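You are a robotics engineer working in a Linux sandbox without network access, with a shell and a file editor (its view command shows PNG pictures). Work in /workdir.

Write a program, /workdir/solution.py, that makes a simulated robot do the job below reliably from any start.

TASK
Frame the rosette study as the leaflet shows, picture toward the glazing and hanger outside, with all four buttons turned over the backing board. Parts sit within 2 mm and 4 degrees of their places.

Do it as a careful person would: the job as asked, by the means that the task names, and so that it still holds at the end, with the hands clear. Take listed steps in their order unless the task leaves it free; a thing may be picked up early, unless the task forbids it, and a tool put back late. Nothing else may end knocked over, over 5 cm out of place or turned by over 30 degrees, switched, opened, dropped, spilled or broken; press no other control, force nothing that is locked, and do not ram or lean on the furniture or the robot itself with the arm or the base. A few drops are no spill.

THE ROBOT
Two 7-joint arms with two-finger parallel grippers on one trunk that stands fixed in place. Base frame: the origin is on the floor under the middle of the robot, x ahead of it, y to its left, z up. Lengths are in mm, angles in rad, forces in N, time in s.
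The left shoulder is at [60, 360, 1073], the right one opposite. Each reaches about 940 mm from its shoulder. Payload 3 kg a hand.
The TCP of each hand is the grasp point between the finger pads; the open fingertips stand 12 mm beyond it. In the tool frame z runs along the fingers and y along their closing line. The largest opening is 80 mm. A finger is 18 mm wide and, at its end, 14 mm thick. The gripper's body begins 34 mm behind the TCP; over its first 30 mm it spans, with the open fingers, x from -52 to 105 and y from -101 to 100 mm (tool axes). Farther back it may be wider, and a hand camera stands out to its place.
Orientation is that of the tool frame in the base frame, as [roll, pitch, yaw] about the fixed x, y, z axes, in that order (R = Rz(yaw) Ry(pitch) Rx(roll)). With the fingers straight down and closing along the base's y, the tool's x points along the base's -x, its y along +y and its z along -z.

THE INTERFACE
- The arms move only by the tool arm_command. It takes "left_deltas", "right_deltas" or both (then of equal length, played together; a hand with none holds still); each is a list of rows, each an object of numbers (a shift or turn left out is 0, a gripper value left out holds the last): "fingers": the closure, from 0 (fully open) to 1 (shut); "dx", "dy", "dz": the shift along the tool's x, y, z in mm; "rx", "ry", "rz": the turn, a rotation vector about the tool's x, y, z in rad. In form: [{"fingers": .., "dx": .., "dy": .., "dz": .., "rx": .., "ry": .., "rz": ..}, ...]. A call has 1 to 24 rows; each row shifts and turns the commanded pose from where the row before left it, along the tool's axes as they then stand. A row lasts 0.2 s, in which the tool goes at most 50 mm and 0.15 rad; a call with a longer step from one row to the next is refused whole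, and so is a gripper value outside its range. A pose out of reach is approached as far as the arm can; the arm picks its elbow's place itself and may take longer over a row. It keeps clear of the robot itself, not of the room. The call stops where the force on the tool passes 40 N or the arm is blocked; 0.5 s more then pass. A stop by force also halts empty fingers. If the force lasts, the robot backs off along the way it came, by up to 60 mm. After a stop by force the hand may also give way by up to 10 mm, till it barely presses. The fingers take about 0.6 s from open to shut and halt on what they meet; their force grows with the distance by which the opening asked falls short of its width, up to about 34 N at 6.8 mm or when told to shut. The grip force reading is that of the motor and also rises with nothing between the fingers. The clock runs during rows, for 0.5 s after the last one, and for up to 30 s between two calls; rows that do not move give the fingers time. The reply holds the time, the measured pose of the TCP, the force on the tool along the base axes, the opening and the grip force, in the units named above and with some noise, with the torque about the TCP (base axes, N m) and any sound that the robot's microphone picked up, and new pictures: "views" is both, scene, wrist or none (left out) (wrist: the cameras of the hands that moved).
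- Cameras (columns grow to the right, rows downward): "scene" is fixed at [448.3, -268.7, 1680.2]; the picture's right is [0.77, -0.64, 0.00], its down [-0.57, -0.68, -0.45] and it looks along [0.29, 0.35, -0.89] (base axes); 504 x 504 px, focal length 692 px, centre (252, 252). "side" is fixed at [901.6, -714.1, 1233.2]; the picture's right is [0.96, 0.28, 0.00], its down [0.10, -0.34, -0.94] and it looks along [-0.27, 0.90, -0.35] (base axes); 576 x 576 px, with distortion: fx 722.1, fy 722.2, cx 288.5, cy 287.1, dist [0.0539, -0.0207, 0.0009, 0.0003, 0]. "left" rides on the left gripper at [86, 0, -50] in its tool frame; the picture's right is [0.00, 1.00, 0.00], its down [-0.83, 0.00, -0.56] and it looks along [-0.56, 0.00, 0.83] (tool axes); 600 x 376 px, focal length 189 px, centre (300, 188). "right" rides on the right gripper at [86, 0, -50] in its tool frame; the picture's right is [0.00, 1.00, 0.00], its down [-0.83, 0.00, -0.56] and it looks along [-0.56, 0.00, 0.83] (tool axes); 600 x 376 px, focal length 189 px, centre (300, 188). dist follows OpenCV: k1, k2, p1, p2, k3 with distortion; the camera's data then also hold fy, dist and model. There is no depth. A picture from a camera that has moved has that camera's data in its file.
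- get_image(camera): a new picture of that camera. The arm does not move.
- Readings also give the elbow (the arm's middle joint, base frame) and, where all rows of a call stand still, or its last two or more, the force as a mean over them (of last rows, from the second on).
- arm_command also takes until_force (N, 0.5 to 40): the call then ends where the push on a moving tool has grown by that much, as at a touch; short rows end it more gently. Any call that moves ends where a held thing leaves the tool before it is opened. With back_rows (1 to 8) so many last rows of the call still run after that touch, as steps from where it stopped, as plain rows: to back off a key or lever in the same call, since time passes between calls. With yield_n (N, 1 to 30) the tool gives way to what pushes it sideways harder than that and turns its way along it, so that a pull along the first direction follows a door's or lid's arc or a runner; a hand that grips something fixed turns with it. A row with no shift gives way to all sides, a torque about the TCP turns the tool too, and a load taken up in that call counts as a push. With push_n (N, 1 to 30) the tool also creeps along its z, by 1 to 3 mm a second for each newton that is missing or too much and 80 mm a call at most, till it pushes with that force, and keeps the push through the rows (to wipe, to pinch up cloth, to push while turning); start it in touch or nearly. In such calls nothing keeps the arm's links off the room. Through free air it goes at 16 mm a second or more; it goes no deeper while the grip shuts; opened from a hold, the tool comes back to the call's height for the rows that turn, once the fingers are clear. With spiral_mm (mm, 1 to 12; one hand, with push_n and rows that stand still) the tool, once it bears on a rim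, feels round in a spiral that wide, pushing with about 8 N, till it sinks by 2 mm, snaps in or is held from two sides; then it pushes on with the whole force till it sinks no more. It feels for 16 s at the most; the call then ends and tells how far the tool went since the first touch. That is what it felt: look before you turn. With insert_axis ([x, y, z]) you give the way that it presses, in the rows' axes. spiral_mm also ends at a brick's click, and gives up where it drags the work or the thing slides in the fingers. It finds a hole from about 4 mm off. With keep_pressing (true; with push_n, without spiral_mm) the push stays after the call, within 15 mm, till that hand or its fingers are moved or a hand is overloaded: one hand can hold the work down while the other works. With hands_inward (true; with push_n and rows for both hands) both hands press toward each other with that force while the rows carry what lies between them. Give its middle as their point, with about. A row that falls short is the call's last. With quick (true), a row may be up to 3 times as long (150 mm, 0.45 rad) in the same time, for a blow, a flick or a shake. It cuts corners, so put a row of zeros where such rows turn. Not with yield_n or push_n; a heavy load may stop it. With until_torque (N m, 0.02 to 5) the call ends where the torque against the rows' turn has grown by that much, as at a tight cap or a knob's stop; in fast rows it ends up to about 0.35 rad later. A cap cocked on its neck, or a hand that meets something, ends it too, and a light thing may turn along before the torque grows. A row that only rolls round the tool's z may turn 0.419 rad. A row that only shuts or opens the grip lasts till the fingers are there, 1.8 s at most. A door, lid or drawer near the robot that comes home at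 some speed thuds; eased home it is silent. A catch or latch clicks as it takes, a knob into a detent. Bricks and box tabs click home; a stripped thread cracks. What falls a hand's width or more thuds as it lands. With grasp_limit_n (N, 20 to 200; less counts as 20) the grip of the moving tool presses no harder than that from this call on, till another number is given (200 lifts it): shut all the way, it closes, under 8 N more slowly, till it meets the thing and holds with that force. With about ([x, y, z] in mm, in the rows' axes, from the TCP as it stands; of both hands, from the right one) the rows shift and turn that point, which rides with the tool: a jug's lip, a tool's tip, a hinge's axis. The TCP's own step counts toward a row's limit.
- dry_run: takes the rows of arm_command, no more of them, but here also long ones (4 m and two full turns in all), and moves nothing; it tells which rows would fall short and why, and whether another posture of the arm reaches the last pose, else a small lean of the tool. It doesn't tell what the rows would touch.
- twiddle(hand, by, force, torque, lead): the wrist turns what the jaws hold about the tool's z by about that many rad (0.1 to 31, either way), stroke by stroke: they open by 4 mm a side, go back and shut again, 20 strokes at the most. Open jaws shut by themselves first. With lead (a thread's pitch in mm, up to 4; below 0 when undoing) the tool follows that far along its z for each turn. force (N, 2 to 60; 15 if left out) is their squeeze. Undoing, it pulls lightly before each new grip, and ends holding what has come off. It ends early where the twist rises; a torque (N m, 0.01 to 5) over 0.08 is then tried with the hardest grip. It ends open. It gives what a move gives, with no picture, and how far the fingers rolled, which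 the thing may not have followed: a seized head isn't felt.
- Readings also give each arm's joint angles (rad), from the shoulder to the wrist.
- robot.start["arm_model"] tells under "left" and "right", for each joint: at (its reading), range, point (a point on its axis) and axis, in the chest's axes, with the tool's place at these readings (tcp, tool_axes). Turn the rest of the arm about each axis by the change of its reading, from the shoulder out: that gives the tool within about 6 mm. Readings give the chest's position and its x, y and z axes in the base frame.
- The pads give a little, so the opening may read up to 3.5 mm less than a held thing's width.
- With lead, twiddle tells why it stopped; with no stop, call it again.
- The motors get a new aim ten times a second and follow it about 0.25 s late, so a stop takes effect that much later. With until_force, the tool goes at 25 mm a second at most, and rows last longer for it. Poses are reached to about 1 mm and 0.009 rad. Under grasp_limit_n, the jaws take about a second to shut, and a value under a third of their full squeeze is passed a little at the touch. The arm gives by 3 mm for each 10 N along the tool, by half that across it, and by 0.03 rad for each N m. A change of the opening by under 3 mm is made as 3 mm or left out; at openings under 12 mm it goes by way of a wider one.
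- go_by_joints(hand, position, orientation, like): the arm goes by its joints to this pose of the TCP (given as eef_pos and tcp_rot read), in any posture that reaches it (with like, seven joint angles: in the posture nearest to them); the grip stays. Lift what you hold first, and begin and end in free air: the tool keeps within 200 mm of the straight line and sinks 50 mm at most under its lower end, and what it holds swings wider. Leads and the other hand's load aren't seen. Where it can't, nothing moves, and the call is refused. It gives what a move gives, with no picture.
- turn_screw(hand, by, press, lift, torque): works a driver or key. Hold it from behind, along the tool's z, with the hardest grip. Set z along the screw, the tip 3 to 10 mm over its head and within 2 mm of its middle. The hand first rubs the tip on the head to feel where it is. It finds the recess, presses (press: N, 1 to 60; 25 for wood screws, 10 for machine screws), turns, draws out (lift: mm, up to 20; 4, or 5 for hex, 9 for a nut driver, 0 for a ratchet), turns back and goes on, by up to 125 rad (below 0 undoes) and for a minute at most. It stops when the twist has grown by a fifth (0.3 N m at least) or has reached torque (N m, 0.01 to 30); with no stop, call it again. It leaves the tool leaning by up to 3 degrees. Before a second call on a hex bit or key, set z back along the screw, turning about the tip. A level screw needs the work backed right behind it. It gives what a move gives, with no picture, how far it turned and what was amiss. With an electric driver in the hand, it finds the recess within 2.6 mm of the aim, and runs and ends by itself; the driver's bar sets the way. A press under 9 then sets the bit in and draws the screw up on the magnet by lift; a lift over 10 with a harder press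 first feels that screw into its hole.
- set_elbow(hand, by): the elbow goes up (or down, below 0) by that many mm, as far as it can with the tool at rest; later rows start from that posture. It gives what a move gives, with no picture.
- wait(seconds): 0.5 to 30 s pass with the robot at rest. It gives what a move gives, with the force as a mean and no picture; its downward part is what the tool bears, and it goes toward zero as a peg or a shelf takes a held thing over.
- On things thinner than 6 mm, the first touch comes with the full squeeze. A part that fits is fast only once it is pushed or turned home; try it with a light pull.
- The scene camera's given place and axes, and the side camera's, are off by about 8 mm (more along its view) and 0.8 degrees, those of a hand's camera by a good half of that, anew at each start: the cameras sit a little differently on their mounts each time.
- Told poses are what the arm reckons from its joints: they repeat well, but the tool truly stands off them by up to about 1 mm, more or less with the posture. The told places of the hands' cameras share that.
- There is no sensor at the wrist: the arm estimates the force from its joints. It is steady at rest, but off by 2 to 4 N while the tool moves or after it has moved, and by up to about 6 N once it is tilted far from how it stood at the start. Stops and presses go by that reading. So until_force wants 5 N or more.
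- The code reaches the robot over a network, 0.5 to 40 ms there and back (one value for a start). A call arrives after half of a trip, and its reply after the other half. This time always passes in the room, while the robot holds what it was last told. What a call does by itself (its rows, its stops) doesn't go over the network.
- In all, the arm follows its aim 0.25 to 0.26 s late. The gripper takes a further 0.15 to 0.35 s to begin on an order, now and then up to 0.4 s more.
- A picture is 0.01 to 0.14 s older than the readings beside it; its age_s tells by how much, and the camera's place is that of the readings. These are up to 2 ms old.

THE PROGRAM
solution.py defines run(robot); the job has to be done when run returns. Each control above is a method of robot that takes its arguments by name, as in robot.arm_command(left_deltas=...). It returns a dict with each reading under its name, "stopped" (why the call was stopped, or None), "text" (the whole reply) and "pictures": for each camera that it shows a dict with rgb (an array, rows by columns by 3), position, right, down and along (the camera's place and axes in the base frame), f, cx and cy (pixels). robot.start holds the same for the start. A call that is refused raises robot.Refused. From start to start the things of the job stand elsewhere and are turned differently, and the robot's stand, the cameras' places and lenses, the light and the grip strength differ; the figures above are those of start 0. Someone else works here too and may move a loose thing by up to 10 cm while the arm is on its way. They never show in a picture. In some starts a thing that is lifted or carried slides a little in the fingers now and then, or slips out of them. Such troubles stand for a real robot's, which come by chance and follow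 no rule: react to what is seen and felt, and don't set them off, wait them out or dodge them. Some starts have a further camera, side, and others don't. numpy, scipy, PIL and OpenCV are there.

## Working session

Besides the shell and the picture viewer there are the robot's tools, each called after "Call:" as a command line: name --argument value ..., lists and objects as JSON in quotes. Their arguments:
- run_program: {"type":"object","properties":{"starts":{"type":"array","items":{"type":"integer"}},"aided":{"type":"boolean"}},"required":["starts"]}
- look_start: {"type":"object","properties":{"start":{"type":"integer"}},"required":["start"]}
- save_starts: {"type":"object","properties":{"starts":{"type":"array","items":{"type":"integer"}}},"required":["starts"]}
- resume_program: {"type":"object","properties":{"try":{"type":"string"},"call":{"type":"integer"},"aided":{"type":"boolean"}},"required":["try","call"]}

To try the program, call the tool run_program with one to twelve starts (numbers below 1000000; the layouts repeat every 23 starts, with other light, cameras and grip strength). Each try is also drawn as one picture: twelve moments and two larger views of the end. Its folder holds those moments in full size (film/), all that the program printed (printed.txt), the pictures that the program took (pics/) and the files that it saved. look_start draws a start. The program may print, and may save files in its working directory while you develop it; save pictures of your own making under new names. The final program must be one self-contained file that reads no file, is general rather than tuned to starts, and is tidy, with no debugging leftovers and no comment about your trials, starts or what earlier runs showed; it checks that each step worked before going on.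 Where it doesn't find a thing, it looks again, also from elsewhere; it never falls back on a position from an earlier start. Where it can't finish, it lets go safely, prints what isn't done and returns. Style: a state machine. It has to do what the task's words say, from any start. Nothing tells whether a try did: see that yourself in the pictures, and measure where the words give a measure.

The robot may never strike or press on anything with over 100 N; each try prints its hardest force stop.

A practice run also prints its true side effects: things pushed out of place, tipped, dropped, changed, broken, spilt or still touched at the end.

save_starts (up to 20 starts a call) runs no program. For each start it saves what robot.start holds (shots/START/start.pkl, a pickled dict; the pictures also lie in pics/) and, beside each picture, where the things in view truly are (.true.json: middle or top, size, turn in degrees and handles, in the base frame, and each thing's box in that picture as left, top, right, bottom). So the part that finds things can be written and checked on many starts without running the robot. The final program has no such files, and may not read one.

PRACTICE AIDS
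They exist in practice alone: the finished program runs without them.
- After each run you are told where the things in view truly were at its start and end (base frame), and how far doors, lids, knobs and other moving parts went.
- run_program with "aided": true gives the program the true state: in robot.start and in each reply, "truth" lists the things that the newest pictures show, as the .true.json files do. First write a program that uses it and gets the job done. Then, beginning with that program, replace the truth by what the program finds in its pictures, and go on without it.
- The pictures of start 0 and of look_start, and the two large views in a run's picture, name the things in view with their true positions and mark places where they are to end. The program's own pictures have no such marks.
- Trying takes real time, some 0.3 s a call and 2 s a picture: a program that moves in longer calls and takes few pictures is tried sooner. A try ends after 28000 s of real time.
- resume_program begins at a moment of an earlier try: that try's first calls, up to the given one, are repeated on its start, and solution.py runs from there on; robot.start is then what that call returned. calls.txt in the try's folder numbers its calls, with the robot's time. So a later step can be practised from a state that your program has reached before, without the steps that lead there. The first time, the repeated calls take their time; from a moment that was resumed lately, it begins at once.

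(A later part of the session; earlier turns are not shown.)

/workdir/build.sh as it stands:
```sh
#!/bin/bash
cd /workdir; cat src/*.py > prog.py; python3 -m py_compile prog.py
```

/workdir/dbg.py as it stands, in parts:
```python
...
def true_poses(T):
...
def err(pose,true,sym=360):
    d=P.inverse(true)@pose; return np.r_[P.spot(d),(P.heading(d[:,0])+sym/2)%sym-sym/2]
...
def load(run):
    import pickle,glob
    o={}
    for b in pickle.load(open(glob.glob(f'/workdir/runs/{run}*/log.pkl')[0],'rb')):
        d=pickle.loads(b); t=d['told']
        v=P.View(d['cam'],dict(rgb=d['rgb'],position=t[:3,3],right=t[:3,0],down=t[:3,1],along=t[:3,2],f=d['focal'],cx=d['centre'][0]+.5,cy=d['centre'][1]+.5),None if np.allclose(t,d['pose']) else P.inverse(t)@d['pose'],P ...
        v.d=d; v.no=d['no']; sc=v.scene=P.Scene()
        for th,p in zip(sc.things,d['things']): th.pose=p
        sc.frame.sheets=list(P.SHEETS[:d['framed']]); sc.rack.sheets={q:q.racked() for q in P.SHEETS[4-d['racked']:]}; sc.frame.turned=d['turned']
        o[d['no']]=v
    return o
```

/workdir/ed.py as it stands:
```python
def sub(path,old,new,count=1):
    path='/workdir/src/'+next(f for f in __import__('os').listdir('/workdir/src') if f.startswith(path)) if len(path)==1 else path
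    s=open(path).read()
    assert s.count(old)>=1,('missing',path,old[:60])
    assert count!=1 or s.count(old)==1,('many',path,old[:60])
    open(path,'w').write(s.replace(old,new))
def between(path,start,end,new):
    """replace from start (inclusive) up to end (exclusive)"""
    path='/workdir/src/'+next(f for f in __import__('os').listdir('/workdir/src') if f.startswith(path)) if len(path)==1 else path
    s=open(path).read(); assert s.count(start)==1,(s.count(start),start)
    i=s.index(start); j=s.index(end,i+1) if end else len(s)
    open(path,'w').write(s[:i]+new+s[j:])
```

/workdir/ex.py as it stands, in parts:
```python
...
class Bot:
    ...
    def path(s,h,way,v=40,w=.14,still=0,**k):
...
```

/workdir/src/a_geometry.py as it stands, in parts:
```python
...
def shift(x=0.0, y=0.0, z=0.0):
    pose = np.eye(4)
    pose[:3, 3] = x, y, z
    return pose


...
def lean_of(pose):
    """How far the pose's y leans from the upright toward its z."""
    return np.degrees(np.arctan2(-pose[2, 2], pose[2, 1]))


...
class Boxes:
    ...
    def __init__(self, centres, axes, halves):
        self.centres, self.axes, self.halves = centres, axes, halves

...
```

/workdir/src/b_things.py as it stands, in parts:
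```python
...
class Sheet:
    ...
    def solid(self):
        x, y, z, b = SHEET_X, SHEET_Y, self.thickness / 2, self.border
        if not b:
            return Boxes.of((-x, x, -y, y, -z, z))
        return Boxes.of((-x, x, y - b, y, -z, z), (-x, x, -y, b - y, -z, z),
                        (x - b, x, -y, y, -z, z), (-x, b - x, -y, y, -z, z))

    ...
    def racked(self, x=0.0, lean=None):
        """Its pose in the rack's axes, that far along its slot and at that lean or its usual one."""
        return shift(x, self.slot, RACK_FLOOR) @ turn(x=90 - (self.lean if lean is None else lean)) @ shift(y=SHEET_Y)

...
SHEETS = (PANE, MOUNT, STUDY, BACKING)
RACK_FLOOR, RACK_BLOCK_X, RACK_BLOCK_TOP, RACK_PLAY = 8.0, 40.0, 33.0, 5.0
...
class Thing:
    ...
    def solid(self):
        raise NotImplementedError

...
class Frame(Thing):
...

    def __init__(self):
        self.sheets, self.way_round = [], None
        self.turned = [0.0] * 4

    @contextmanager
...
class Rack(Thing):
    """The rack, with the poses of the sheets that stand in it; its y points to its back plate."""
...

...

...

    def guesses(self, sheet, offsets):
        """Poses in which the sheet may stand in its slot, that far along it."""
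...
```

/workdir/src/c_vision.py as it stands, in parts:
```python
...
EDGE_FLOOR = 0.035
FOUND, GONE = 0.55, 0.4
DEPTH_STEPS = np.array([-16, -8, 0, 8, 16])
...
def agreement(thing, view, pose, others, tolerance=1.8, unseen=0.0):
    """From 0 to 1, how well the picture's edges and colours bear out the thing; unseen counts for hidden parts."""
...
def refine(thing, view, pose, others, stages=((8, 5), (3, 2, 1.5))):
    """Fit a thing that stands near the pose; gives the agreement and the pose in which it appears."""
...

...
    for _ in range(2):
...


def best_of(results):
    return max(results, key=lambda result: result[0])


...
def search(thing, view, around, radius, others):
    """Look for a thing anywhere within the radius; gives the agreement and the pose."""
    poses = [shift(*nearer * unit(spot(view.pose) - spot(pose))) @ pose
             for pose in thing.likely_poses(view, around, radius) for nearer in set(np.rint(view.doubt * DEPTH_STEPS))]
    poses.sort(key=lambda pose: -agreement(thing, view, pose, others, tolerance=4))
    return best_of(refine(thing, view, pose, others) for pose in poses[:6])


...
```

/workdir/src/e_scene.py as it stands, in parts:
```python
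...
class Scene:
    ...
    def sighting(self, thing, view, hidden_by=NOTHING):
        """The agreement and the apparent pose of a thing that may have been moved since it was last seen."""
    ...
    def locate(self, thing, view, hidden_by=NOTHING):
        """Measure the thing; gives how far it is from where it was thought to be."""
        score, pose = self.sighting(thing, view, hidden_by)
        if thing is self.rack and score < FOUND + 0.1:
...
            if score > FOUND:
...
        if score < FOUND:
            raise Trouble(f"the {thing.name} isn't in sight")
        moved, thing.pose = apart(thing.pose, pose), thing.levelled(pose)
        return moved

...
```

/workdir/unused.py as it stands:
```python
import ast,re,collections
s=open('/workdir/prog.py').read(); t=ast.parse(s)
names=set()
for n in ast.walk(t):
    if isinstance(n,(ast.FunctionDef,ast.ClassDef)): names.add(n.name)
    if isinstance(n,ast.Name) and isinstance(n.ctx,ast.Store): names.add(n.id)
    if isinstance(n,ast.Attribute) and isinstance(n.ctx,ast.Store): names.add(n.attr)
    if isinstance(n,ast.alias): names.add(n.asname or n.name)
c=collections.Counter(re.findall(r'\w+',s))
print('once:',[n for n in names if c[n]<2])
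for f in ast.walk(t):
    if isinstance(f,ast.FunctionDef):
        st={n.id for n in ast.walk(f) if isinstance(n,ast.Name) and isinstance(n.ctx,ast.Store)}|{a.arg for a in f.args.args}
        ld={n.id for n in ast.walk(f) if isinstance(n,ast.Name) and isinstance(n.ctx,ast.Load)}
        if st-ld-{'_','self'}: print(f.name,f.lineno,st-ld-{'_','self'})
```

```bash
cd /workdir && cat > /tmp/e.py <<'EOF'
import sys; sys.path.insert(0,'/workdir')
from ed import *
between('c','def refit_leans(','def best_of(','''def fit_leans(rack, view, pose, others):
    """Fit the rack with each sheet at the lean that shows best; gives the agreement, its pose and its sheets."""
    for _ in range(2):
        for sheet in rack.sheets:
            rack = max(rack.variants(sheet), key=lambda variant: agreement(variant, view, pose, others, tolerance=3))
        score, pose = refine(rack, view, pose, others, [(3, 2, 1.5, 1.5)])
    return score, pose, rack.sheets


''')
sub('a','from functools import partial\n','')
sub('b','''    def __init__(self):
        self.sheets = {sheet: sheet.racked() for sheet in SHEETS}

''','''    def __init__(self, sheets=None):
        self.sheets = sheets or {sheet: sheet.racked() for sheet in SHEETS}

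    def variants(self, sheet):
        """Racks like this one, with the sheet at each lean to which a knock may have tipped it."""
        return [Rack({**self.sheets, sheet: sheet.racked(self.sheets[sheet][0, 3], lean)})
                for lean in np.linspace(-RACK_PLAY, RACK_PLAY, 15)]

''')
sub('e','''            score, pose = refit_leans(thing, view, pose, self.solid(thing))
''','''            score, pose, sheets = best_of(fit_leans(thing, view, pose @ shift(y=y), self.solid(thing))
                                          for y in range(-8, 9, 4))
            if score > FOUND:
                thing.sheets = sheets
''')
EOF
python3 /tmp/e.py && ./build.sh && cat > k2.py <<'EOF'
import dbg,prog as P,numpy as np,mont,time,glob,re,sys
from multiprocessing import Pool
np.set_printoptions(precision=1,suppress=True)
def job(d):
    run=d.split('/')[-1]; o=[]
    nos=[int(l[1:4]) for l in open(d+'/out.txt') if (m:=re.search(r'see +rack (\S+)',l)) and float(m[1])<.7]
    if not nos: return o
    V=dbg.load(run)
    for n in nos[:7]:
        if n not in V: continue
        v=V[n]; sc=v.scene; r=sc.rack; tp=dbg.true_poses(v.d['truth']).get('framing rack')
        s,p=sc.sighting(r,v); t=time.time(); s2,p2,sh=P.best_of(P.fit_leans(r,v,p@P.shift(y=y),sc.solid(r)) for y in range(-8,9,4))
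        o.append(f"{run} {n} {s:.2f}->{s2:.2f} {time.time()-t:.1f}s {dbg.err(p,tp) if tp is not None else ''} {dbg.err(p2,tp) if tp is not None else ''} {np.array([-P.lean_of(q) for q in sh.values()])}")
    return o
if __name__=='__main__':
    with Pool(2) as p:
        for o in p.imap(job,sorted(glob.glob('/workdir/runs/042*'))): print('\n'.join(o),flush=True)
EOF
OMP_NUM_THREADS=1 timeout 550 python3 k2.py; grep -n -B12 -A25 "^\[167" runs/042_start1117*/out.txt | cut -c1-170
```

```text
042_start1110 23 0.69->0.75 8.0s [ 0.6 -1.2 -0.   0.7] [-0.2 -1.4 -0.1  0.1] [3.6 5.  4.3 3.6]
042_start1110 83 0.49->0.79 5.3s [-0.2 -0.9 -0.   0.4] [-0.4 -0.7 -0.   0.3] [-2.9  0.   0. ]
042_start1110 100 0.50->0.78 5.3s [-0.3 -0.5 -0.   0.5] [-0.4 -0.2 -0.   0.5] [-2.9 -1.4  0. ]
042_start1110 117 0.49->0.77 5.7s [ 0.2 -5.3 -0.   0.3] [-0.2 -0.5 -0.   0.3] [-2.1  0.   0. ]
042_start1110 134 0.48->0.75 5.6s [-0.3 -4.9 -0.   0.6] [-0.2 -0.6 -0.1  0.5] [-2.1  0.7  0. ]
042_start1110 151 0.50->0.75 5.2s [ 0.2 -1.1 -0.   0.1] [-0.5 -1.  -0.1  0. ] [-2.9  0.   0. ]
042_start1110 170 0.52->0.77 5.2s [ 0.9 -1.1 -0.  -0. ] [ 0.3 -0.9  0.   0.1] [-2.9  0.   0. ]
042_start1111 50 0.64->0.66 5.6s [-0.7  0.7 -0.  -0.1] [-0.7  1.  -0.1 -0. ] [4.3 4.3 2.1]
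042_start1111 124 0.71->0.76 2.9s [ 0.3 -0.2 -0.   0.2] [ 0.4  0.1 -0.1  0.2] [2.1 2.1]
042_start1112 95 0.41->0.75 5.5s [ 2.2 -1.9 -0.  -0.5] [ 0.2 -1.3 -0.   0.3] [-2.1 -2.9  0. ]
042_start1112 113 0.45->0.79 5.6s [ 0.2 -1.2 -0.1  0.3] [ 0.1 -1.  -0.1  0.2] [-2.1 -2.9  0. ]
042_start1112 131 0.45->0.76 5.4s [ 0.3 -6.  -0.1  0.5] [ 0.1 -1.7 -0.2  0.3] [-1.4 -2.1  0.7]
042_start1112 149 0.46->0.78 5.8s [ 0.3 -1.4 -0.1  0.4] [ 0.2 -1.3 -0.1  0.2] [-2.1 -2.9  0.7]
042_start1112 180 0.50->0.81 5.6s [-0.9  0.2 -0.2  0.4] [-1.1  0.3 -0.2  0.2] [-2.1 -2.9 -0.7]
042_start1112 188 0.36->0.53 5.3s [-4.3 -2.7 -0.1  4.4] [-4.   2.3 -0.1  3. ] [-2.9 -3.6 -1.4]
042_start1112 205 0.50->0.81 5.2s [ 1.   0.5 -0.2 -0.1] [-0.8  0.4 -0.2  0.2] [-2.1 -2.1  0.7]
042_start1113 43 0.64->0.83 5.6s [ 0.1 -3.  -0.  -0.4] [-0.3 -2.1 -0.1 -0.3] [0.7 0.7 0.7]
042_start1113 47 0.60->0.83 7.7s [-1.1 -7.2 -0.2  0.1] [-0.4  0.5 -0.1 -0.2] [-3.6 -0.7 -1.4  0. ]
042_start1113 69 0.61->0.78 5.3s [-0.  -2.  -0.  -0.3] [-0.3 -1.9 -0.1 -0. ] [1.4 0.7 0.7]
042_start1113 73 0.60->0.86 6.8s [-0.8 -4.8  0.   0.1] [-0.9 -0.4 -0.1  0.2] [-2.9  0.  -0.7  0. ]
042_start1113 189 0.81->0.88 1.2s [-0.5 -1.5 -0.  -0.4] [-0.5 -1.4 -0.  -0.2] [-1.4]

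042_start1115 209 0.72->0.80 1.3s [ 0.5  2.  -0.  -0.8] [ 0.2  2.  -0.1 -0.8] [0.]
042_start1116 84 0.64->0.80 5.1s [ 0.9 -1.1 -0.   0.3] [ 0.7 -0.8 -0.1  0.2] [ 0.  -0.7  0.7]
042_start1116 157 0.68->0.71 2.3s [-0.2 -0.5 -0.1 -0.5] [ 0.3 -0.  -0.2 -0.2] [-0.7  0. ]
042_start1116 165 0.66->0.80 2.3s [ 0.3 -0.1 -0.  -0.8] [ 0.9  0.5 -0.  -0.4] [-2.9  2.9]
042_start1117 167 0.55->0.58 1.2s [   0.3  -53.4   -0.1 -179.7] [   0.   -50.6   -0.1 -179.7] [4.3]
55-[129   205] PRESS 
56-[133   207]   see frame 0.90 moved 0.4 err [-0.4 -0.5 -0.   0.1]
57-[135   212]   touch short 2.9 False [-0.3, -2.3, 5.1]
58-[138   217]   touch short 3.2 False [0.8, -0.3, 1.9]
59-[140   220] PICK rosette study right u-42 g-15 h0
60-[144   224]   see  rack 0.84 moved 1.2 err [ 1.   0.2  0.  -0.8]
61-[144   224]   sheet 0.85 at [825.9 -55.5 820.9] true [826.0, -56.0, 821.0] yaw -30.0 tilt 94 z [768.0, 874.0] margin -0.01
62-[147   230]   trim left [ 0.8 -0.2 -0.9 -0.1 -0.5  0.2]
63-[148   231] NOTE drop 2 row 2
64-[150   234] PRINT pick: the held thing left the tool
65-[150   234] RECOVER 
66-[152   236] SEEK 
67:[167   249] NOTE fallen 0.86 [836.8 -37.1 841.8] yaw -31 tilt 65 true [837.0, -37.0, 841.0] yaw -31.0 tilt 115 z [792.0, 889.0]
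68:[167   249]   see  rack 0.65 moved 0.9 err [ 1.2  0.8 -0.   0.3]
69:[167   249] TIP_UP rosette study right u-42 g-15 h0 up0 bite(25, 12) 42.5
70-[172   265]   touch short -0.4 False [0.1, -0.4, 0.0]
71-[176   273] CARRY 
72-[179   278]   see frame 0.91 moved 0.4 err [ 0.  -0.4 -0.   0.1]
73-[179   278] STAND 
74-[183   285]   touch short -0.1 False [0.9, -0.1, 0.3]
75-[187   288]   see frame 0.88 moved 0.6 err [ 0.4 -0.3 -0.  -0.1]
76-[187   288]   sheet 0.69 at [618.3 111.3 812. ] true [619.0, 112.0, 812.0] yaw 55.0 tilt 48 z [772.0, 853.0] margin -0.14
77-[187   288]   leaning [ok]
78-[187   288] LOWER 
79-[190   298] PRESS 
80-[194   300]   see frame 0.81 moved 2.1 err [-0.5 -0.   0.  -0.3]
81-[196   304]   touch short 3.3 False [-0.6, -0.9, 3.6]
82-[199   310]   touch short 3.5 True [-1.2, 0.6, 0.9]
83-[201   312] CALIBRATE 
84-[207   322]   see frame 0.91 moved 3.7 err [0.3 1.3 2.2 0.2]
85-[210   324]   see frame 0.83 moved 3.3 err [2.6 0.4 2.  0.3]
86-[213   328]   see frame 0.92 moved 4.3 err [ 2.2 -2.5  2.6  0.2]
87-[216   331]   see frame 0.93 moved 3.5 err [ 0.1 -2.5  2.1 -0. ]
88-[216   331]   mounting [ 1.  -1.4  1.3  0.2  0.2  0.1] [0.91, 0.83, 0.91, 0.92] [628.8 103.9 778. ] true [630.0, 104.0, 769.0] yaw -124.0 tilt 0 z [760.0, 778.0]
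89-[216   331] PICK backing board left u-42 g-15 h0
90-[220   340]   see  rack 0.84 moved 1.4 err [-0.8 -0.9 -0.   0.6]
91-[220   340]   sheet 0.85 at [842.5 -25.2 820.9] true [845.0, -24.0, 821.0] yaw -31.0 tilt 94 z [768.0, 874.0] margin 0.00
92-[223   346]   trim left [ 0.2  0.6 -0.3 -0.  -0.1 -0.2]
93-[224   347] NOTE drop 3 row 2
94-[226   350] PRINT pick: the held thing left the tool
```

```bash
cd /workdir && cat > /tmp/e.py <<'EOF'
import sys; sys.path.insert(0,'/workdir')
from ed import *
sub('c','FOUND, GONE = 0.55, 0.4','SURE, FOUND, GONE = 0.7, 0.55, 0.4')
sub('e','score < FOUND + 0.1:','score < SURE:')
EOF
python3 /tmp/e.py && ./build.sh && rm -rf src_v8 && cp -r src src_v8; for s in 1111 1114 1117; do echo == $s; awk '/NOTE drop 3/{f=1} f' runs/042_start$s*/out.txt | grep -v "RECOVER\|SEEK" | head -24 | cut -c1-170; done
```

```text
== 1111
[239   356] NOTE drop 3 row 2
[241   358] PRINT pick: the held thing left the tool
[258   374] NOTE fallen 0.84 [ 791.  -104.3  817.2] yaw -50 tilt 25 true [791.0, -105.0, 816.0] yaw -50.0 tilt 155 z [789.0, 843.0]
[258   374]   see  rack 0.78 moved 1.9 err [-0.5  0.6 -0.   0.1]
[258   374] CALIBRATE 
[264   388]   see frame 0.83 moved 3.6 err [-1.9  1.8  0.6  0.4]
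[267   392]   see frame 0.86 moved 5.4 err [ 1.7  0.3 -0.2  0.3]
[270   395]   see frame 0.83 moved 4.0 err [ 1.1 -3.2 -0.2  0.3]
[273   398]   see frame 0.93 moved 4.5 err [-2.6 -4.  -0.7  0.4]
[273   398]   mounting [0.4 3.3 1.3 0.2 0.3 0.4] [0.8, 0.82, 0.83, 0.93] [589.6  97.3 778. ] true [588.0, 97.0, 769.0] yaw 147.0 tilt 0 z [760.0, 778.0]
[273   398] TIP_UP backing board left u-59 g-15 h180 up0 bite(10, 3) 42.5
[278   416]   touch short -0.4 False [0.5, 0.3, 1.5]
[281   422] PRINT tip_up: the fingers shut to 0.0 mm, which isn't the backing board
[298   437] NOTE fallen 0.82 [ 789.7 -107.   816.4] yaw -48 tilt 25 true [789.0, -108.0, 815.0] yaw -48.0 tilt 155 z [790.0, 841.0]
[298   437]   see  rack 0.85 moved 1.9 err [ 0.8  1.6 -0.  -0.6]
[298   437] TIP_UP backing board left u-59 g-15 h180 up0 bite(10, 3) 42.5
[303   452]   touch short 0.3 False [-0.6, 1.8, 1.8]
[306   458] PRINT tip_up: the fingers shut to 0.0 mm, which isn't the backing board
[323   473] NOTE fallen 0.83 [ 788.  -108.6  815.6] yaw -47 tilt 25 true [787.0, -109.0, 815.0] yaw -46.0 tilt 155 z [790.0, 839.0]
[323   473]   see  rack 0.86 moved 0.7 err [ 0.9  1.2 -0.  -0.5]
[323   473] TIP_UP backing board left u-59 g-15 h180 up0 bite(3, -0.5) 42.5
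[328   488]   touch short 0.4 False [0.4, 0.9, 0.1]
[331   494] PRINT tip_up: the fingers shut to 0.0 mm, which isn't the backing board
[348   508] NOTE fallen 0.80 [ 787.5 -108.9  815.6] yaw -46 tilt 25 true [787.0, -109.0, 815.0] yaw -46.0 tilt 155 z [790.0, 839.0]
== 1114
[224   346] NOTE drop 3 row 2
[226   349] PRINT pick: the held thing left the tool
[243   364] NOTE fallen 0.89 [ 539.7 -575.4  820.9] yaw -84 tilt 31 true [539.0, -576.0, 820.0] yaw -84.0 tilt 149 z [790.0, 849.0]
[243   364]   see  rack 0.85 moved 1.9 err [-0.9  1.  -0.   0. ]
[243   364] TIP_UP backing board right u0 g0 h0 up0 bite(25, 12) 42.5
[248   381]   touch short 0.9 False [-0.7, 3.5, -0.2]
[251   388] PRINT tip_up: the fingers shut to 0.0 mm, which isn't the backing board
[268   403] NOTE fallen 0.89 [ 529.7 -576.4  817.1] yaw -84 tilt 26 true [529.0, -577.0, 816.0] yaw -84.0 tilt 154 z [790.0, 842.0]
[268   403]   see  rack 0.78 moved 1.9 err [ 0.2  0.7 -0.  -0.5]
[268   403] TIP_UP backing board right u0 g0 h0 up0 bite(10, 3) 42.5
[273   420]   touch short 1.5 False [0.2, 2.4, -0.1]
[276   426] PRINT tip_up: the fingers shut to 0.0 mm, which isn't the backing board
[293   442] NOTE fallen 0.89 [ 527.3 -576.6  816.5] yaw -84 tilt 25 true [527.0, -577.0, 815.0] yaw -84.0 tilt 154 z [790.0, 840.0]
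[293   442]   see  rack 0.79 moved 0.5 err [ 0.5  0.6 -0.  -0.4]
[293   442] TIP_UP backing board right u0 g15 h0 up0 bite(10, 3) 42.5
[298   458]   touch short 1.5 False [-1.0, 0.9, -1.2]
[301   465] PRINT tip_up: the fingers shut to 0.0 mm, which isn't the backing board
[318   480] NOTE fallen 0.90 [ 525.7 -576.7  816.2] yaw -84 tilt 25 true [525.0, -577.0, 815.0] yaw -84.0 tilt 155 z [790.0, 840.0]
[318   480]   see  rack 0.82 moved 0.1 err [ 0.4  0.7 -0.  -0.4]
[318   480] TIP_UP backing board right u0 g0 h0 up0 bite(10, 3) 42.5
[323   497]   touch short 2.7 False [-0.6, 4.8, 1.1]
[326   503] PRINT tip_up: the fingers shut to 0.0 mm, which isn't the backing board
[343   518] NOTE fallen 0.86 [ 524.8 -577.   815.7] yaw -84 tilt 24 true [524.0, -577.0, 815.0] yaw -84.0 tilt 155 z [790.0, 839.0]
[343   518]   see  rack 0.81 moved 0.3 err [ 0.3  0.6 -0.  -0.4]
== 1117
[224   347] NOTE drop 3 row 2
[226   350] PRINT pick: the held thing left the tool
[243   365] NOTE fallen 0.91 [814.9 -76.8 793.4] yaw -30 tilt 0 true [816.0, -76.0, 794.0] yaw -30.0 tilt 0 z [792.0, 797.0]
[243   365]   see  rack 0.86 moved 1.5 err [-0.4 -1.5 -0.  -0. ]
[243   365] TIP_UP backing board right u0 g-15 h0 up0 bite(25, 12) 55
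[250   386]   touch short 1.1 False [0.1, -1.1, -0.3]
[253   392] PRINT tip_up: the fingers shut to 0.0 mm, which isn't the backing board
[270   407] NOTE fallen 0.89 [818.5 -71.6 794.1] yaw -30 tilt 0 true [818.0, -72.0, 794.0] yaw -30.0 tilt 0 z [792.0, 797.0]
[270   407]   see  rack 0.81 moved 2.3 err [ 0.9  0.2 -0.   0. ]
[270   407] TIP_UP backing board right u0 g-15 h0 up0 bite(30, 20) 55
[275   424]   touch short 5.1 True [-1.2, -2.0, 0.0]
[279   432] CARRY 
[282   436]   see frame 0.77 moved 2.5 err [-0.3 -0.4  0.  -0.4]
[282   436] STAND 
[285   440]   trim left [ 0.  -1.  -0.1 -0.2  0.1 -0.1]
[286   442]   touch short 0.9 False [1.1, -1.5, 3.2]
[290   448]   see frame 0.87 moved 0.7 err [ 0.2 -0.1 -0.  -0.4]
[290   448]   sheet 0.82 at [620.2 108.4 816.1] true [619.0, 109.0, 817.0] yaw 54.0 tilt 51 z [774.0, 860.0] margin -0.38
[290   448]   leaning [ok]
[290   448] LOWER 
[293   458] PRESS 
[297   460]   see frame 0.82 moved 1.0 err [ 0.1  0.5  0.  -0.5]
[299   465]   touch short 3.3 True [0.1, -0.4, -0.3]
[302   470]   touch short 3.3 True [1.4, -0.9, 1.9]
```

```bash
cd /workdir && python3 unused.py; awk 'length>120' prog.py; printf "import sys; sys.path.insert(0,'/workdir')\nfrom lift import each as run\n" > solution.py; cat solution.py
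```

```text
once: ['calibrate', 'carry', 'tip_up', 'seek', 'inspect', '__add__', 'recover', '__call__', 'choose']
likely_poses 250 {'view', 'radius', 'around'}
import sys; sys.path.insert(0,'/workdir')
from lift import each as run
```

Call:
run_program --starts '[1110,1112,1113,1118,1119,1120]' --aided true

```text
start 1110: the program ran to its end; ended at 454 s after 291 calls; force stops 0; side effects: none; picture: runs/043_start1110/film.png
truly, at the start (base frame, mm): picture frame middle [553.0, 124.0, 769.0], turned 102.0 degrees; glazing pane middle [732.0, -129.0, 821.0], turned -26.0 degrees; window mount middle [748.0, -95.0, 821.0], turned -26.0 degrees; rosette study middle [763.0, -64.0, 821.0], turned -26.0 degrees; backing board middle [779.0, -31.0, 821.0], turned -26.0 degrees; framing leaflet middle [721.0, 290.0, 893.0], turned -45.0 degrees; front turn button middle [616.0, 148.0, 782.0], turned to 0.0 degrees (shut 0.0, open 90.0); right turn button middle [525.0, 208.0, 782.0], turned to 0.0 degrees (shut 0.0, open 90.0); back turn button middle [491.0, 100.0, 782.0], turned to 0.0 degrees (shut 0.0, open 90.0); left turn button middle [582.0, 40.0, 782.0], turned to 0.0 degrees (shut 0.0, open 90.0); framing rack middle [758.0, -75.0, 797.0], turned -26.0 degrees; brush drawer middle [570.0, 202.0, 648.0], slid to 0.0 (shut 0.0, open 300.0); round brush middle [888.0, 455.0, 764.0], turned 43.0 degrees; mop brush middle [858.0, 486.0, 766.0], turned 48.0 degrees
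truly, at the end (base frame, mm): picture frame middle [547.0, 121.0, 769.0], turned 100.0 degrees; glazing pane middle [546.0, 122.0, 768.0], turned 100.0 degrees; window mount middle [547.0, 121.0, 771.0], turned 100.0 degrees; rosette study middle [547.0, 122.0, 773.0], turned 100.0 degrees; backing board middle [546.0, 122.0, 777.0], turned 100.0 degrees; right turn button middle [521.0, 206.0, 782.0], turned to 0.0 degrees (shut 0.0, open 90.0); front turn button middle [610.0, 143.0, 782.0], turned to 0.0 degrees (shut 0.0, open 90.0); back turn button middle [484.0, 100.0, 782.0], turned to 0.0 degrees (shut 0.0, open 90.0); left turn button middle [573.0, 37.0, 782.0], turned to 0.0 degrees (shut 0.0, open 90.0); framing leaflet middle [721.0, 290.0, 893.0], turned -45.0 degrees; brush drawer middle [570.0, 202.0, 648.0], slid to 0.0 (shut 0.0, open 300.0); framing rack middle [756.0, -77.0, 797.0], turned -25.0 degrees
truly, parts that move: front turn button turns from 0 (shut) to 90 (open) degrees: 0 at the start, 0 to 0 on the way, 0 at the end; right turn button turns from 0 (shut) to 90 (open) degrees: 0 at the start, 0 to 0 on the way, 0 at the end; back turn button turns from 0 (shut) to 90 (open) degrees: 0 at the start, 0 to 0 on the way, 0 at the end; left turn button turns from 0 (shut) to 90 (open) degrees: 0 at the start, 0 to 0 on the way, 0 at the end; brush drawer slides from 0 (shut) to 300 (open) mm: 0 at the start, 0 to 0 on the way, 0 at the end; mixing flap turns from 0 (shut) to 180 (open) degrees: 180 at the start, 180 to 180 on the way, 180 at the end

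start 1112: the program ran to its end; ended at 309 s after 168 calls; force stops 0; side effects: none; picture: runs/043_start1112/film.png
truly, at the start (base frame, mm): picture frame middle [586.0, 79.0, 769.0], turned 34.0 degrees; glazing pane middle [713.0, -113.0, 821.0], turned -26.0 degrees; window mount middle [729.0, -79.0, 821.0], turned -26.0 degrees; rosette study middle [744.0, -48.0, 821.0], turned -26.0 degrees; backing board middle [760.0, -15.0, 821.0], turned -26.0 degrees; back turn button middle [541.0, 129.0, 782.0], turned to 0.0 degrees (shut 0.0, open 90.0); left turn button middle [518.0, 22.0, 782.0], turned to 0.0 degrees (shut 0.0, open 90.0); right turn button middle [653.0, 136.0, 782.0], turned to 0.0 degrees (shut 0.0, open 90.0); framing leaflet middle [724.0, 287.0, 893.0], turned -44.0 degrees; front turn button middle [630.0, 30.0, 782.0], turned to 0.0 degrees (shut 0.0, open 90.0); framing rack middle [738.0, -60.0, 797.0], turned -26.0 degrees; brush drawer middle [570.0, 202.0, 648.0], slid to 0.0 (shut 0.0, open 300.0)
truly, at the end (base frame, mm): picture frame middle [575.0, 99.0, 769.0], turned 34.0 degrees; glazing pane middle [575.0, 100.0, 768.0], turned 34.0 degrees; window mount middle [729.0, -76.0, 821.0], turned -25.0 degrees; rosette study middle [743.0, -47.0, 821.0], turned -25.0 degrees; backing board middle [761.0, -14.0, 821.0], turned -25.0 degrees; framing rack middle [737.0, -56.0, 797.0], turned -25.0 degrees; front turn button middle [619.0, 50.0, 782.0], turned to 0.0 degrees (shut 0.0, open 90.0); left turn button middle [507.0, 42.0, 782.0], turned to 0.0 degrees (shut 0.0, open 90.0); right turn button middle [642.0, 156.0, 782.0], turned to 0.0 degrees (shut 0.0, open 90.0); back turn button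 middle [530.0, 149.0, 782.0], turned to 0.0 degrees (shut 0.0, open 90.0); framing leaflet middle [724.0, 287.0, 893.0], turned -44.0 degrees; blank sheet middle [948.0, -268.0, 760.0], its own corners [[836.0, -271.0, 761.0], [961.0, -379.0, 761.0], [1059.0, -266.0, 761.0], [935.0, -158.0, 761.0]], 100% lying open; brush drawer middle [570.0, 202.0, 648.0], slid to 0.0 (shut 0.0, open 300.0); flower painting middle [999.0, 123.0, 761.0], its own corners [[885.0, 125.0, 762.0], [1012.0, 13.0, 763.0], [1110.0, 120.0, 762.0], [989.0, 233.0, 762.0]], 100% lying open; paper towel middle [1071.0, -53.0, 760.0], its own corners [[976.0, -33.0, 761.0], [1055.0, -149.0, 760.0], [1166.0, -73.0, 760.0], [1088.0, 43.0, 761.0]], 100% lying open
truly, parts that move: back turn button turns from 0 (shut) to 90 (open) degrees: 0 at the start, 0 to 0.1 on the way, 0 at the end; left turn button turns from 0 (shut) to 90 (open) degrees: 0 at the start, 0 to 0 on the way, 0 at the end; right turn button turns from 0 (shut) to 90 (open) degrees: 0 at the start, 0 to 0 on the way, 0 at the end; front turn button turns from 0 (shut) to 90 (open) degrees: 0 at the start, 0 to 0 on the way, 0 at the end; brush drawer slides from 0 (shut) to 300 (open) mm: 0 at the start, 0 to 0 on the way, 0 at the end; mixing flap turns from 0 (shut) to 180 (open) degrees: 180 at the start, 180 to 180 on the way, 180 at the end

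start 1113: the program ran to its end; ended at 384 s after 275 calls; force stops 0; side effects: none; picture: runs/043_start1113/film.png
truly, at the start (base frame, mm): picture frame middle [723.0, 142.0, 769.0], turned -94.0 degrees; glazing pane middle [673.0, -100.0, 821.0], turned -83.0 degrees; window mount middle [710.0, -96.0, 821.0], turned -83.0 degrees; rosette study middle [745.0, -92.0, 821.0], turned -83.0 degrees; backing board middle [781.0, -88.0, 821.0], turned -83.0 degrees; front turn button middle [657.0, 137.0, 782.0], turned to 0.0 degrees (shut 0.0, open 90.0); left turn button middle [720.0, 230.0, 782.0], turned to 0.0 degrees (shut 0.0, open 90.0); right turn button middle [726.0, 53.0, 782.0], turned to 0.0 degrees (shut 0.0, open 90.0); back turn button middle [790.0, 146.0, 782.0], turned to 0.0 degrees (shut 0.0, open 90.0); blank sheet middle [730.0, -360.0, 760.0], its own corners [[649.0, -283.0, 761.0], [661.0, -448.0, 761.0], [810.0, -437.0, 761.0], [799.0, -273.0, 761.0]], 100% lying open; framing rack middle [732.0, -93.0, 797.0], turned -83.0 degrees
truly, at the end (base frame, mm): picture frame middle [727.0, 142.0, 769.0], turned -96.0 degrees; glazing pane middle [728.0, 141.0, 768.0], turned -96.0 degrees; window mount middle [727.0, 142.0, 771.0], turned -96.0 degrees; rosette study middle [728.0, 141.0, 773.0], turned -96.0 degrees; backing board middle [728.0, 142.0, 777.0], turned -96.0 degrees; right turn button middle [728.0, 53.0, 782.0], turned to 0.0 degrees (shut 0.0, open 90.0); front turn button middle [660.0, 138.0, 782.0], turned to 0.0 degrees (shut 0.0, open 90.0); back turn button middle [794.0, 145.0, 782.0], turned to 0.0 degrees (shut 0.0, open 90.0); left turn button middle [726.0, 230.0, 782.0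], turned to 0.0 degrees (shut 0.0, open 90.0); framing rack middle [712.0, -82.0, 797.0], turned -83.0 degrees; framing leaflet middle [965.0, 195.0, 893.0], turned -90.0 degrees; brush drawer middle [796.0, 240.0, 648.0], slid to 0.0 (shut 0.0, open 300.0); flower painting middle [1043.0, -120.0, 761.0], its own corners [[964.0, -38.0, 762.0], [975.0, -207.0, 763.0], [1120.0, -200.0, 762.0], [1114.0, -35.0, 762.0]], 100% lying open
truly, parts that move: front turn button turns from 0 (shut) to 90 (open) degrees: 0 at the start, 0 to 0 on the way, 0 at the end; left turn button turns from 0 (shut) to 90 (open) degrees: 0 at the start, 0 to 0 on the way, 0 at the end; right turn button turns from 0 (shut) to 90 (open) degrees: 0 at the start, 0 to 0 on the way, 0 at the end; back turn button turns from 0 (shut) to 90 (open) degrees: 0 at the start, 0 to 0 on the way, 0 at the end; brush drawer slides from 0 (shut) to 300 (open) mm: 0 at the start, 0 to 0 on the way, 0 at the end; mixing flap turns from 0 (shut) to 180 (open) degrees: 180 at the start, 180 to 180 on the way, 180 at the end

start 1118: the program ran to its end; ended at 404 s after 274 calls; force stops 0; side effects: none; picture: runs/043_start1118/film.png
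truly, at the start (base frame, mm): picture frame middle [658.0, 21.0, 769.0], turned 53.0 degrees; glazing pane middle [802.0, -178.0, 821.0], turned -19.0 degrees; window mount middle [814.0, -142.0, 821.0], turned -19.0 degrees; rosette study middle [825.0, -110.0, 821.0], turned -19.0 degrees; backing board middle [838.0, -75.0, 821.0], turned -19.0 degrees; framing leaflet middle [765.0, 252.0, 893.0], turned -44.0 degrees; back turn button middle [600.0, 53.0, 782.0], turned to 0.0 degrees (shut 0.0, open 90.0); right turn button middle [703.0, 97.0, 782.0], turned to 0.0 degrees (shut 0.0, open 90.0); left turn button middle [613.0, -55.0, 782.0], turned to 0.0 degrees (shut 0.0, open 90.0); front turn button middle [717.0, -11.0, 782.0], turned to 0.0 degrees (shut 0.0, open 90.0); brush drawer middle [605.0, 167.0, 648.0], slid to 0.0 (shut 0.0, open 300.0)
truly, at the end (base frame, mm): picture frame middle [634.0, 59.0, 769.0], turned 51.0 degrees; glazing pane middle [634.0, 60.0, 768.0], turned 51.0 degrees; window mount middle [634.0, 60.0, 771.0], turned 51.0 degrees; rosette study middle [634.0, 60.0, 773.0], turned 51.0 degrees; backing board middle [634.0, 60.0, 777.0], turned 51.0 degrees; right turn button middle [682.0, 134.0, 782.0], turned to 0.0 degrees (shut 0.0, open 90.0); front turn button middle [692.0, 25.0, 782.0], turned to 0.0 degrees (shut 0.0, open 90.0); back turn button middle [577.0, 93.0, 782.0], turned to 0.0 degrees (shut 0.0, open 90.0); left turn button middle [587.0, -16.0, 782.0], turned to 0.0 degrees (shut 0.0, open 90.0); framing leaflet middle [765.0, 252.0, 893.0], turned -44.0 degrees; brush drawer middle [605.0, 167.0, 648.0], slid to 0.0 (shut 0.0, open 300.0); framing rack middle [819.0, -126.0, 797.0], turned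 -19.0 degrees; flower painting middle [1034.0, 87.0, 761.0], its own corners [[921.0, 90.0, 762.0], [1047.0, -22.0, 763.0], [1145.0, 84.0, 762.0], [1025.0, 198.0, 762.0]], 100% lying open
truly, parts that move: back turn button turns from 0 (shut) to 90 (open) degrees: 0 at the start, 0 to 0 on the way, 0 at the end; right turn button turns from 0 (shut) to 90 (open) degrees: 0 at the start, 0 to 0 on the way, 0 at the end; left turn button turns from 0 (shut) to 90 (open) degrees: 0 at the start, 0 to 0 on the way, 0 at the end; front turn button turns from 0 (shut) to 90 (open) degrees: 0 at the start, 0 to 0 on the way, 0 at the end; brush drawer slides from 0 (shut) to 300 (open) mm: 0 at the start, 0 to 0 on the way, 0 at the end; mixing flap turns from 0 (shut) to 180 (open) degrees: 180 at the start, 180 to 180 on the way, 180 at the end

start 1119: the program ran to its end; ended at 422 s after 286 calls; force stops 0; side effects: none; picture: runs/043_start1119/film.png
truly, at the start (base frame, mm): picture frame middle [570.0, 173.0, 769.0], turned 34.0 degrees; glazing pane middle [735.0, -60.0, 821.0], turned -75.0 degrees; window mount middle [771.0, -50.0, 821.0], turned -75.0 degrees; rosette study middle [804.0, -41.0, 821.0], turned -75.0 degrees; backing board middle [840.0, -32.0, 821.0], turned -75.0 degrees; framing leaflet middle [756.0, 325.0, 893.0], turned -45.0 degrees; right turn button middle [637.0, 230.0, 782.0], turned to 0.0 degrees (shut 0.0, open 90.0); back turn button middle [525.0, 222.0, 782.0], turned to 0.0 degrees (shut 0.0, open 90.0); front turn button middle [616.0, 124.0, 782.0], turned to 0.0 degrees (shut 0.0, open 90.0); left turn button middle [503.0, 115.0, 782.0], turned to 0.0 degrees (shut 0.0, open 90.0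); brush drawer middle [605.0, 238.0, 648.0], slid to 0.0 (shut 0.0, open 300.0)
truly, at the end (base frame, mm): picture frame middle [566.0, 177.0, 769.0], turned 32.0 degrees; glazing pane middle [566.0, 177.0, 768.0], turned 32.0 degrees; window mount middle [567.0, 178.0, 771.0], turned 32.0 degrees; rosette study middle [567.0, 178.0, 773.0], turned 32.0 degrees; backing board middle [567.0, 178.0, 777.0], turned 32.0 degrees; right turn button middle [635.0, 233.0, 782.0], turned to 0.0 degrees (shut 0.0, open 90.0); front turn button middle [610.0, 127.0, 782.0], turned to 0.0 degrees (shut 0.0, open 90.0); back turn button middle [523.0, 227.0, 782.0], turned to 0.0 degrees (shut 0.0, open 90.0); left turn button middle [497.0, 121.0, 782.0], turned to 0.0 degrees (shut 0.0, open 90.0); framing leaflet middle [756.0, 325.0, 893.0], turned -45.0 degrees; brush drawer middle [605.0, 238.0, 648.0], slid to 0.0 (shut 0.0, open 300.0); framing rack middle [732.0, -16.0, 797.0], turned -74.0 degrees; kneaded eraser middle [994.0, 370.0, 766.0]; sketching pencil middle [839.0, 561.0, 764.0], turned 49.0 degrees
truly, parts that move: right turn button turns from 0 (shut) to 90 (open) degrees: 0 at the start, 0 to 0 on the way, 0 at the end; back turn button turns from 0 (shut) to 90 (open) degrees: 0 at the start, 0 to 0 on the way, 0 at the end; front turn button turns from 0 (shut) to 90 (open) degrees: 0 at the start, 0 to 0 on the way, 0 at the end; left turn button turns from 0 (shut) to 90 (open) degrees: 0 at the start, 0 to 0 on the way, 0 at the end; brush drawer slides from 0 (shut) to 300 (open) mm: 0 at the start, 0 to 0 on the way, 0 at the end; mixing flap turns from 0 (shut) to 180 (open) degrees: 180 at the start, 180 to 180 on the way, 180 at the end

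start 1120: the program ran to its end; ended at 374 s after 262 calls; force stops 0; side effects: none; picture: runs/043_start1120/film.png
truly, at the start (base frame, mm): picture frame middle [507.0, 163.0, 769.0], turned -88.0 degrees; glazing pane middle [496.0, -145.0, 821.0], turned -79.0 degrees; window mount middle [533.0, -138.0, 821.0], turned -79.0 degrees; rosette study middle [567.0, -131.0, 821.0], turned -79.0 degrees; backing board middle [603.0, -124.0, 821.0], turned -79.0 degrees; left turn button middle [494.0, 251.0, 782.0], turned to 0.0 degrees (shut 0.0, open 90.0); front turn button middle [441.0, 151.0, 782.0], turned to 0.0 degrees (shut 0.0, open 90.0); back turn button middle [572.0, 175.0, 782.0], turned to 0.0 degrees (shut 0.0, open 90.0); right turn button middle [519.0, 75.0, 782.0], turned to 0.0 degrees (shut 0.0, open 90.0); framing leaflet middle [762.0, 191.0, 893.0], turned -88.0 degrees; blank sheet middle [530.0, -360.0, 760.0], its own corners [[449.0, -283.0, 761.0], [461.0, -448.0, 761.0], [610.0, -437.0, 761.0], [599.0, -273.0, 761.0]], 100% lying open; framing rack middle [555.0, -133.0, 797.0], turned -79.0 degrees; paper towel middle [770.0, -295.0, 760.0], its own corners [[717.0, -214.0, 761.0], [690.0, -351.0, 760.0], [823.0, -377.0, 760.0], [849.0, -239.0, 761.0]], 100% lying open; mixing flap middle [790.0, -365.0, 772.0], turned to 180.0 degrees (shut 0.0, open 180.0); brush drawer middle [596.0, 240.0, 648.0], slid to 0.0 (shut 0.0, open 300.0); deep gold pan middle [861.0, -307.0, 767.0], turned -90.0 degrees
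truly, at the end (base frame, mm): picture frame middle [513.0, 162.0, 769.0], turned -86.0 degrees; glazing pane middle [514.0, 163.0, 768.0], turned -86.0 degrees; window mount middle [514.0, 163.0, 771.0], turned -86.0 degrees; rosette study middle [514.0, 163.0, 773.0], turned -86.0 degrees; backing board middle [514.0, 162.0, 777.0], turned -86.0 degrees; left turn button middle [497.0, 249.0, 782.0], turned to 0.0 degrees (shut 0.0, open 90.0); back turn button middle [578.0, 177.0, 782.0], turned to 0.0 degrees (shut 0.0, open 90.0); front turn button middle [448.0, 148.0, 782.0], turned to 0.0 degrees (shut 0.0, open 90.0); right turn button middle [529.0, 75.0, 782.0], turned to 0.0 degrees (shut 0.0, open 90.0); framing leaflet middle [762.0, 191.0, 893.0], turned -88.0 degrees; brush drawer middle [596.0, 240.0, 648.0], slid to 0.0 (shut 0.0, open 300.0); framing rack middle [557.0, -133.0, 797.0], turned -78.0 degrees
truly, parts that move: left turn button turns from 0 (shut) to 90 (open) degrees: 0 at the start, 0 to 0 on the way, 0 at the end; front turn button turns from 0 (shut) to 90 (open) degrees: 0 at the start, 0 to 0 on the way, 0 at the end; back turn button turns from 0 (shut) to 90 (open) degrees: 0 at the start, 0 to 0 on the way, 0 at the end; right turn button turns from 0 (shut) to 90 (open) degrees: 0 at the start, 0 to 0 on the way, 0 at the end; mixing flap turns from 0 (shut) to 180 (open) degrees: 180 at the start, 180 to 180 on the way, 180 at the end; brush drawer slides from 0 (shut) to 300 (open) mm: 0 at the start, 0 to 0 on the way, 0 at the end
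```

```bash
cd /workdir && cp prog.py solution.py; cut -c1-180 runs/043_start1112/out.txt | grep -v "RECOVER\|trim" | head -90; for s in 1110 1113 1118 1119 1120; do echo == $s; grep "PRINT" runs/043_start$s/out.txt | grep -v "left the tool"; done
```

```text
[  0     0] SURVEY 
[  3     0]   survey picture frame True ('err', array([-9.1, -9.6,  0. , -0.3]))
[  3     0]   survey framing rack True ('err', array([  4.8, -13.3,   0. ,   0.2]))
[  3     0]   survey leaflet True ('err', array([-8.1, -6.5,  0. ,  0. ]))
[  3     0] CALIBRATE 
[  9    37]   see frame 0.86 moved 13.5 err [ 1.  -2.4 -1.3 -0.1]
[ 12    40]   see frame 0.93 moved 5.6 err [ 1.8  2.9 -0.9 -0.2]
[ 15    43]   see frame 0.81 moved 4.9 err [-2.   4.5 -1.9 -0.2]
[ 18    47]   see frame 0.88 moved 4.9 err [-4.6  0.8 -0.1 -0.1]
[ 18    47]   mounting [ 1.7 -2.4 -2.8 -0.  -0.7 -0.2] [0.85, 0.91, 0.8, 0.87] [584.6  78.6 778. ] true [586.0, 79.0, 769.0] yaw 34.0 tilt 0 z [760.0, 778.0]
[ 18    47] DRAG picture frame right by [-10.   17.3] h[-13.  66.]
[ 22    72]   see frame 0.83 moved 0.6 err [-1.3  0.2  0.  -0.2]
[ 30    83]   see frame 0.81 moved 2.0 err [-1.4 -0.2 -0.   0.2]
[ 30    83]   turned [ 0. -0.  0.  0.] [0.0, 0.0, 0.0, 0.0]
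[ 30    83] PICK glazing pane right u-42 g0 h0
[ 34    87]   see  rack 0.74 moved 0.4 err [-0.3 -0.   0.   0.1]
[ 34    87]   sheet 0.76 at [ 711.7 -113.7  820.9] true [713.0, -113.0, 821.0] yaw -26.0 tilt 93 z [768.0, 874.0] margin -0.00
[ 38    94] NOTE drop 0 row 0
[ 40    97] PRINT pick: the held thing left the tool
[ 42   100] SEEK 
[ 57   112] NOTE fallen 0.82 [ 710.9 -114.   820.9] yaw -26 tilt 86 true [712.0, -114.0, 821.0] yaw -26.0 tilt 94 z [768.0, 874.0]
[ 57   112]   see  rack 0.72 moved 2.1 err [-0.8 -1.4 -0.   0.5]
[ 57   112] PICK glazing pane right u-42 g-15 h0
[ 61   121]   see  rack 0.71 moved 1.2 err [-0.1 -1.5 -0.   0.7]
[ 61   121]   sheet 0.74 at [ 711.  -114.2  820.8] true [712.0, -114.0, 821.0] yaw -26.0 tilt 94 z [768.0, 874.0] margin 0.01
[ 66   130] CARRY 
[ 69   135]   see frame 0.88 moved 0.3 err [-1.6 -0.1  0.   0.1]
[ 69   135] STAND 
[ 73   142]   touch short 1.2 True [0.9, -0.1, 0.7]
[ 77   146]   see frame 0.85 moved 0.2 err [-1.6 -0.2  0.  -0. ]
[ 77   146]   sheet 0.73 at [565.4 111.8 807.6] true [567.0, 112.0, 807.0] yaw 34.0 tilt 48 z [767.0, 848.0] margin -0.20
[ 77   146]   leaning [ok]
[ 77   146] LOWER 
[ 80   154] PRESS 
[ 84   156]   see frame 0.88 moved 2.7 err [-1.3  0.3 -0.  -0.5]
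[ 86   161]   touch short 3.4 True [1.4, -0.4, 0.7]
[ 89   167]   touch short 3.5 True [1.8, 1.1, 2.1]
[ 91   169] PICK window mount right u-42 g0 h0
[ 95   174]   see  rack 0.62 moved 3.2 err [ 0.6 -1.3 -0.  -0.3]
[ 95   174]   sheet 0.72 at [726.8 -80.7 820.8] true [728.0, -81.0, 821.0] yaw -26.0 tilt 95 z [768.0, 874.0] margin -0.00
[ 99   187] NOTE drop 1 row 1
[101   189] PRINT pick: the held thing left the tool
[103   192] SEEK 
[118   204] NOTE fallen 0.77 [724.3 -88.5 821.4] yaw -25 tilt 85 true [725.0, -88.0, 821.0] yaw -25.0 tilt 85 z [768.0, 874.0]
[118   204]   see  rack 0.84 moved 0.5 err [-0.9 -0.9 -0.  -0.2]
[118   204] PICK window mount right u-42 g-15 h0
[122   215]   see  rack 0.75 moved 1.1 err [-0.9  0.1 -0.  -0.2]
[122   215]   sheet 0.78 at [724.2 -87.9 820.8] true [725.0, -88.0, 821.0] yaw -25.0 tilt 85 z [768.0, 874.0] margin 0.00
[127   224] CARRY 
[130   227]   see frame 0.54 moved 0.5 err [-1.2  0.6 -0.  -0.4]
[130   227] PRINT carry: the picture frame isn't in sight
[131   230] SURVEY 
[134   230]   survey picture frame True ('err', array([-9.2, -9.5,  0. , -0.5]))
[134   230]   survey framing rack False 
[143   247]   survey picture frame True ('err', array([-8.9, -9.5,  0. , -0.5]))
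[143   247]   survey framing rack False 
[152   264]   survey picture frame True ('err', array([-8.6, -9.1,  0. , -0.4]))
[152   264]   survey framing rack False 
[161   283]   survey picture frame True ('err', array([-9. , -9.5,  0. , -0.5]))
[161   283]   survey framing rack False 
[161   283]   survey leaflet True ('err', array([113.4, -10.7,   0. ,  -0.3]))
[161   283] PRINT The frame, the rack and the leaflet couldn't all be found.
[161   283] FINISH 
[166   306]   touch short 110.1 True [1.6, -0.1, 0.1]
[168   309] PRINT Not done: the window mount isn't in the frame.
[168   309] PRINT Not done: the rosette study isn't in the frame.
[168   309] PRINT Not done: the backing board isn't in the frame.
[168   309] PRINT Not done: 4 of the buttons aren't turned.
[168   309] real 754s cpu 119s
== 1110
[ 46    67] PRINT choose: the next step is out of reach
[291   454] PRINT Not done: 4 of the buttons aren't turned.
== 1113
[275   384] PRINT Not done: 4 of the buttons aren't turned.
== 1118
[274   404] PRINT Not done: 4 of the buttons aren't turned.
[274   404] PRINT Not done: the picture frame isn't back in its place.
== 1119
[286   422] PRINT Not done: 4 of the buttons aren't turned.
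[286   422] PRINT Not done: the framing rack isn't back in its place.
== 1120
[262   374] PRINT Not done: 4 of the buttons aren't turned.
```

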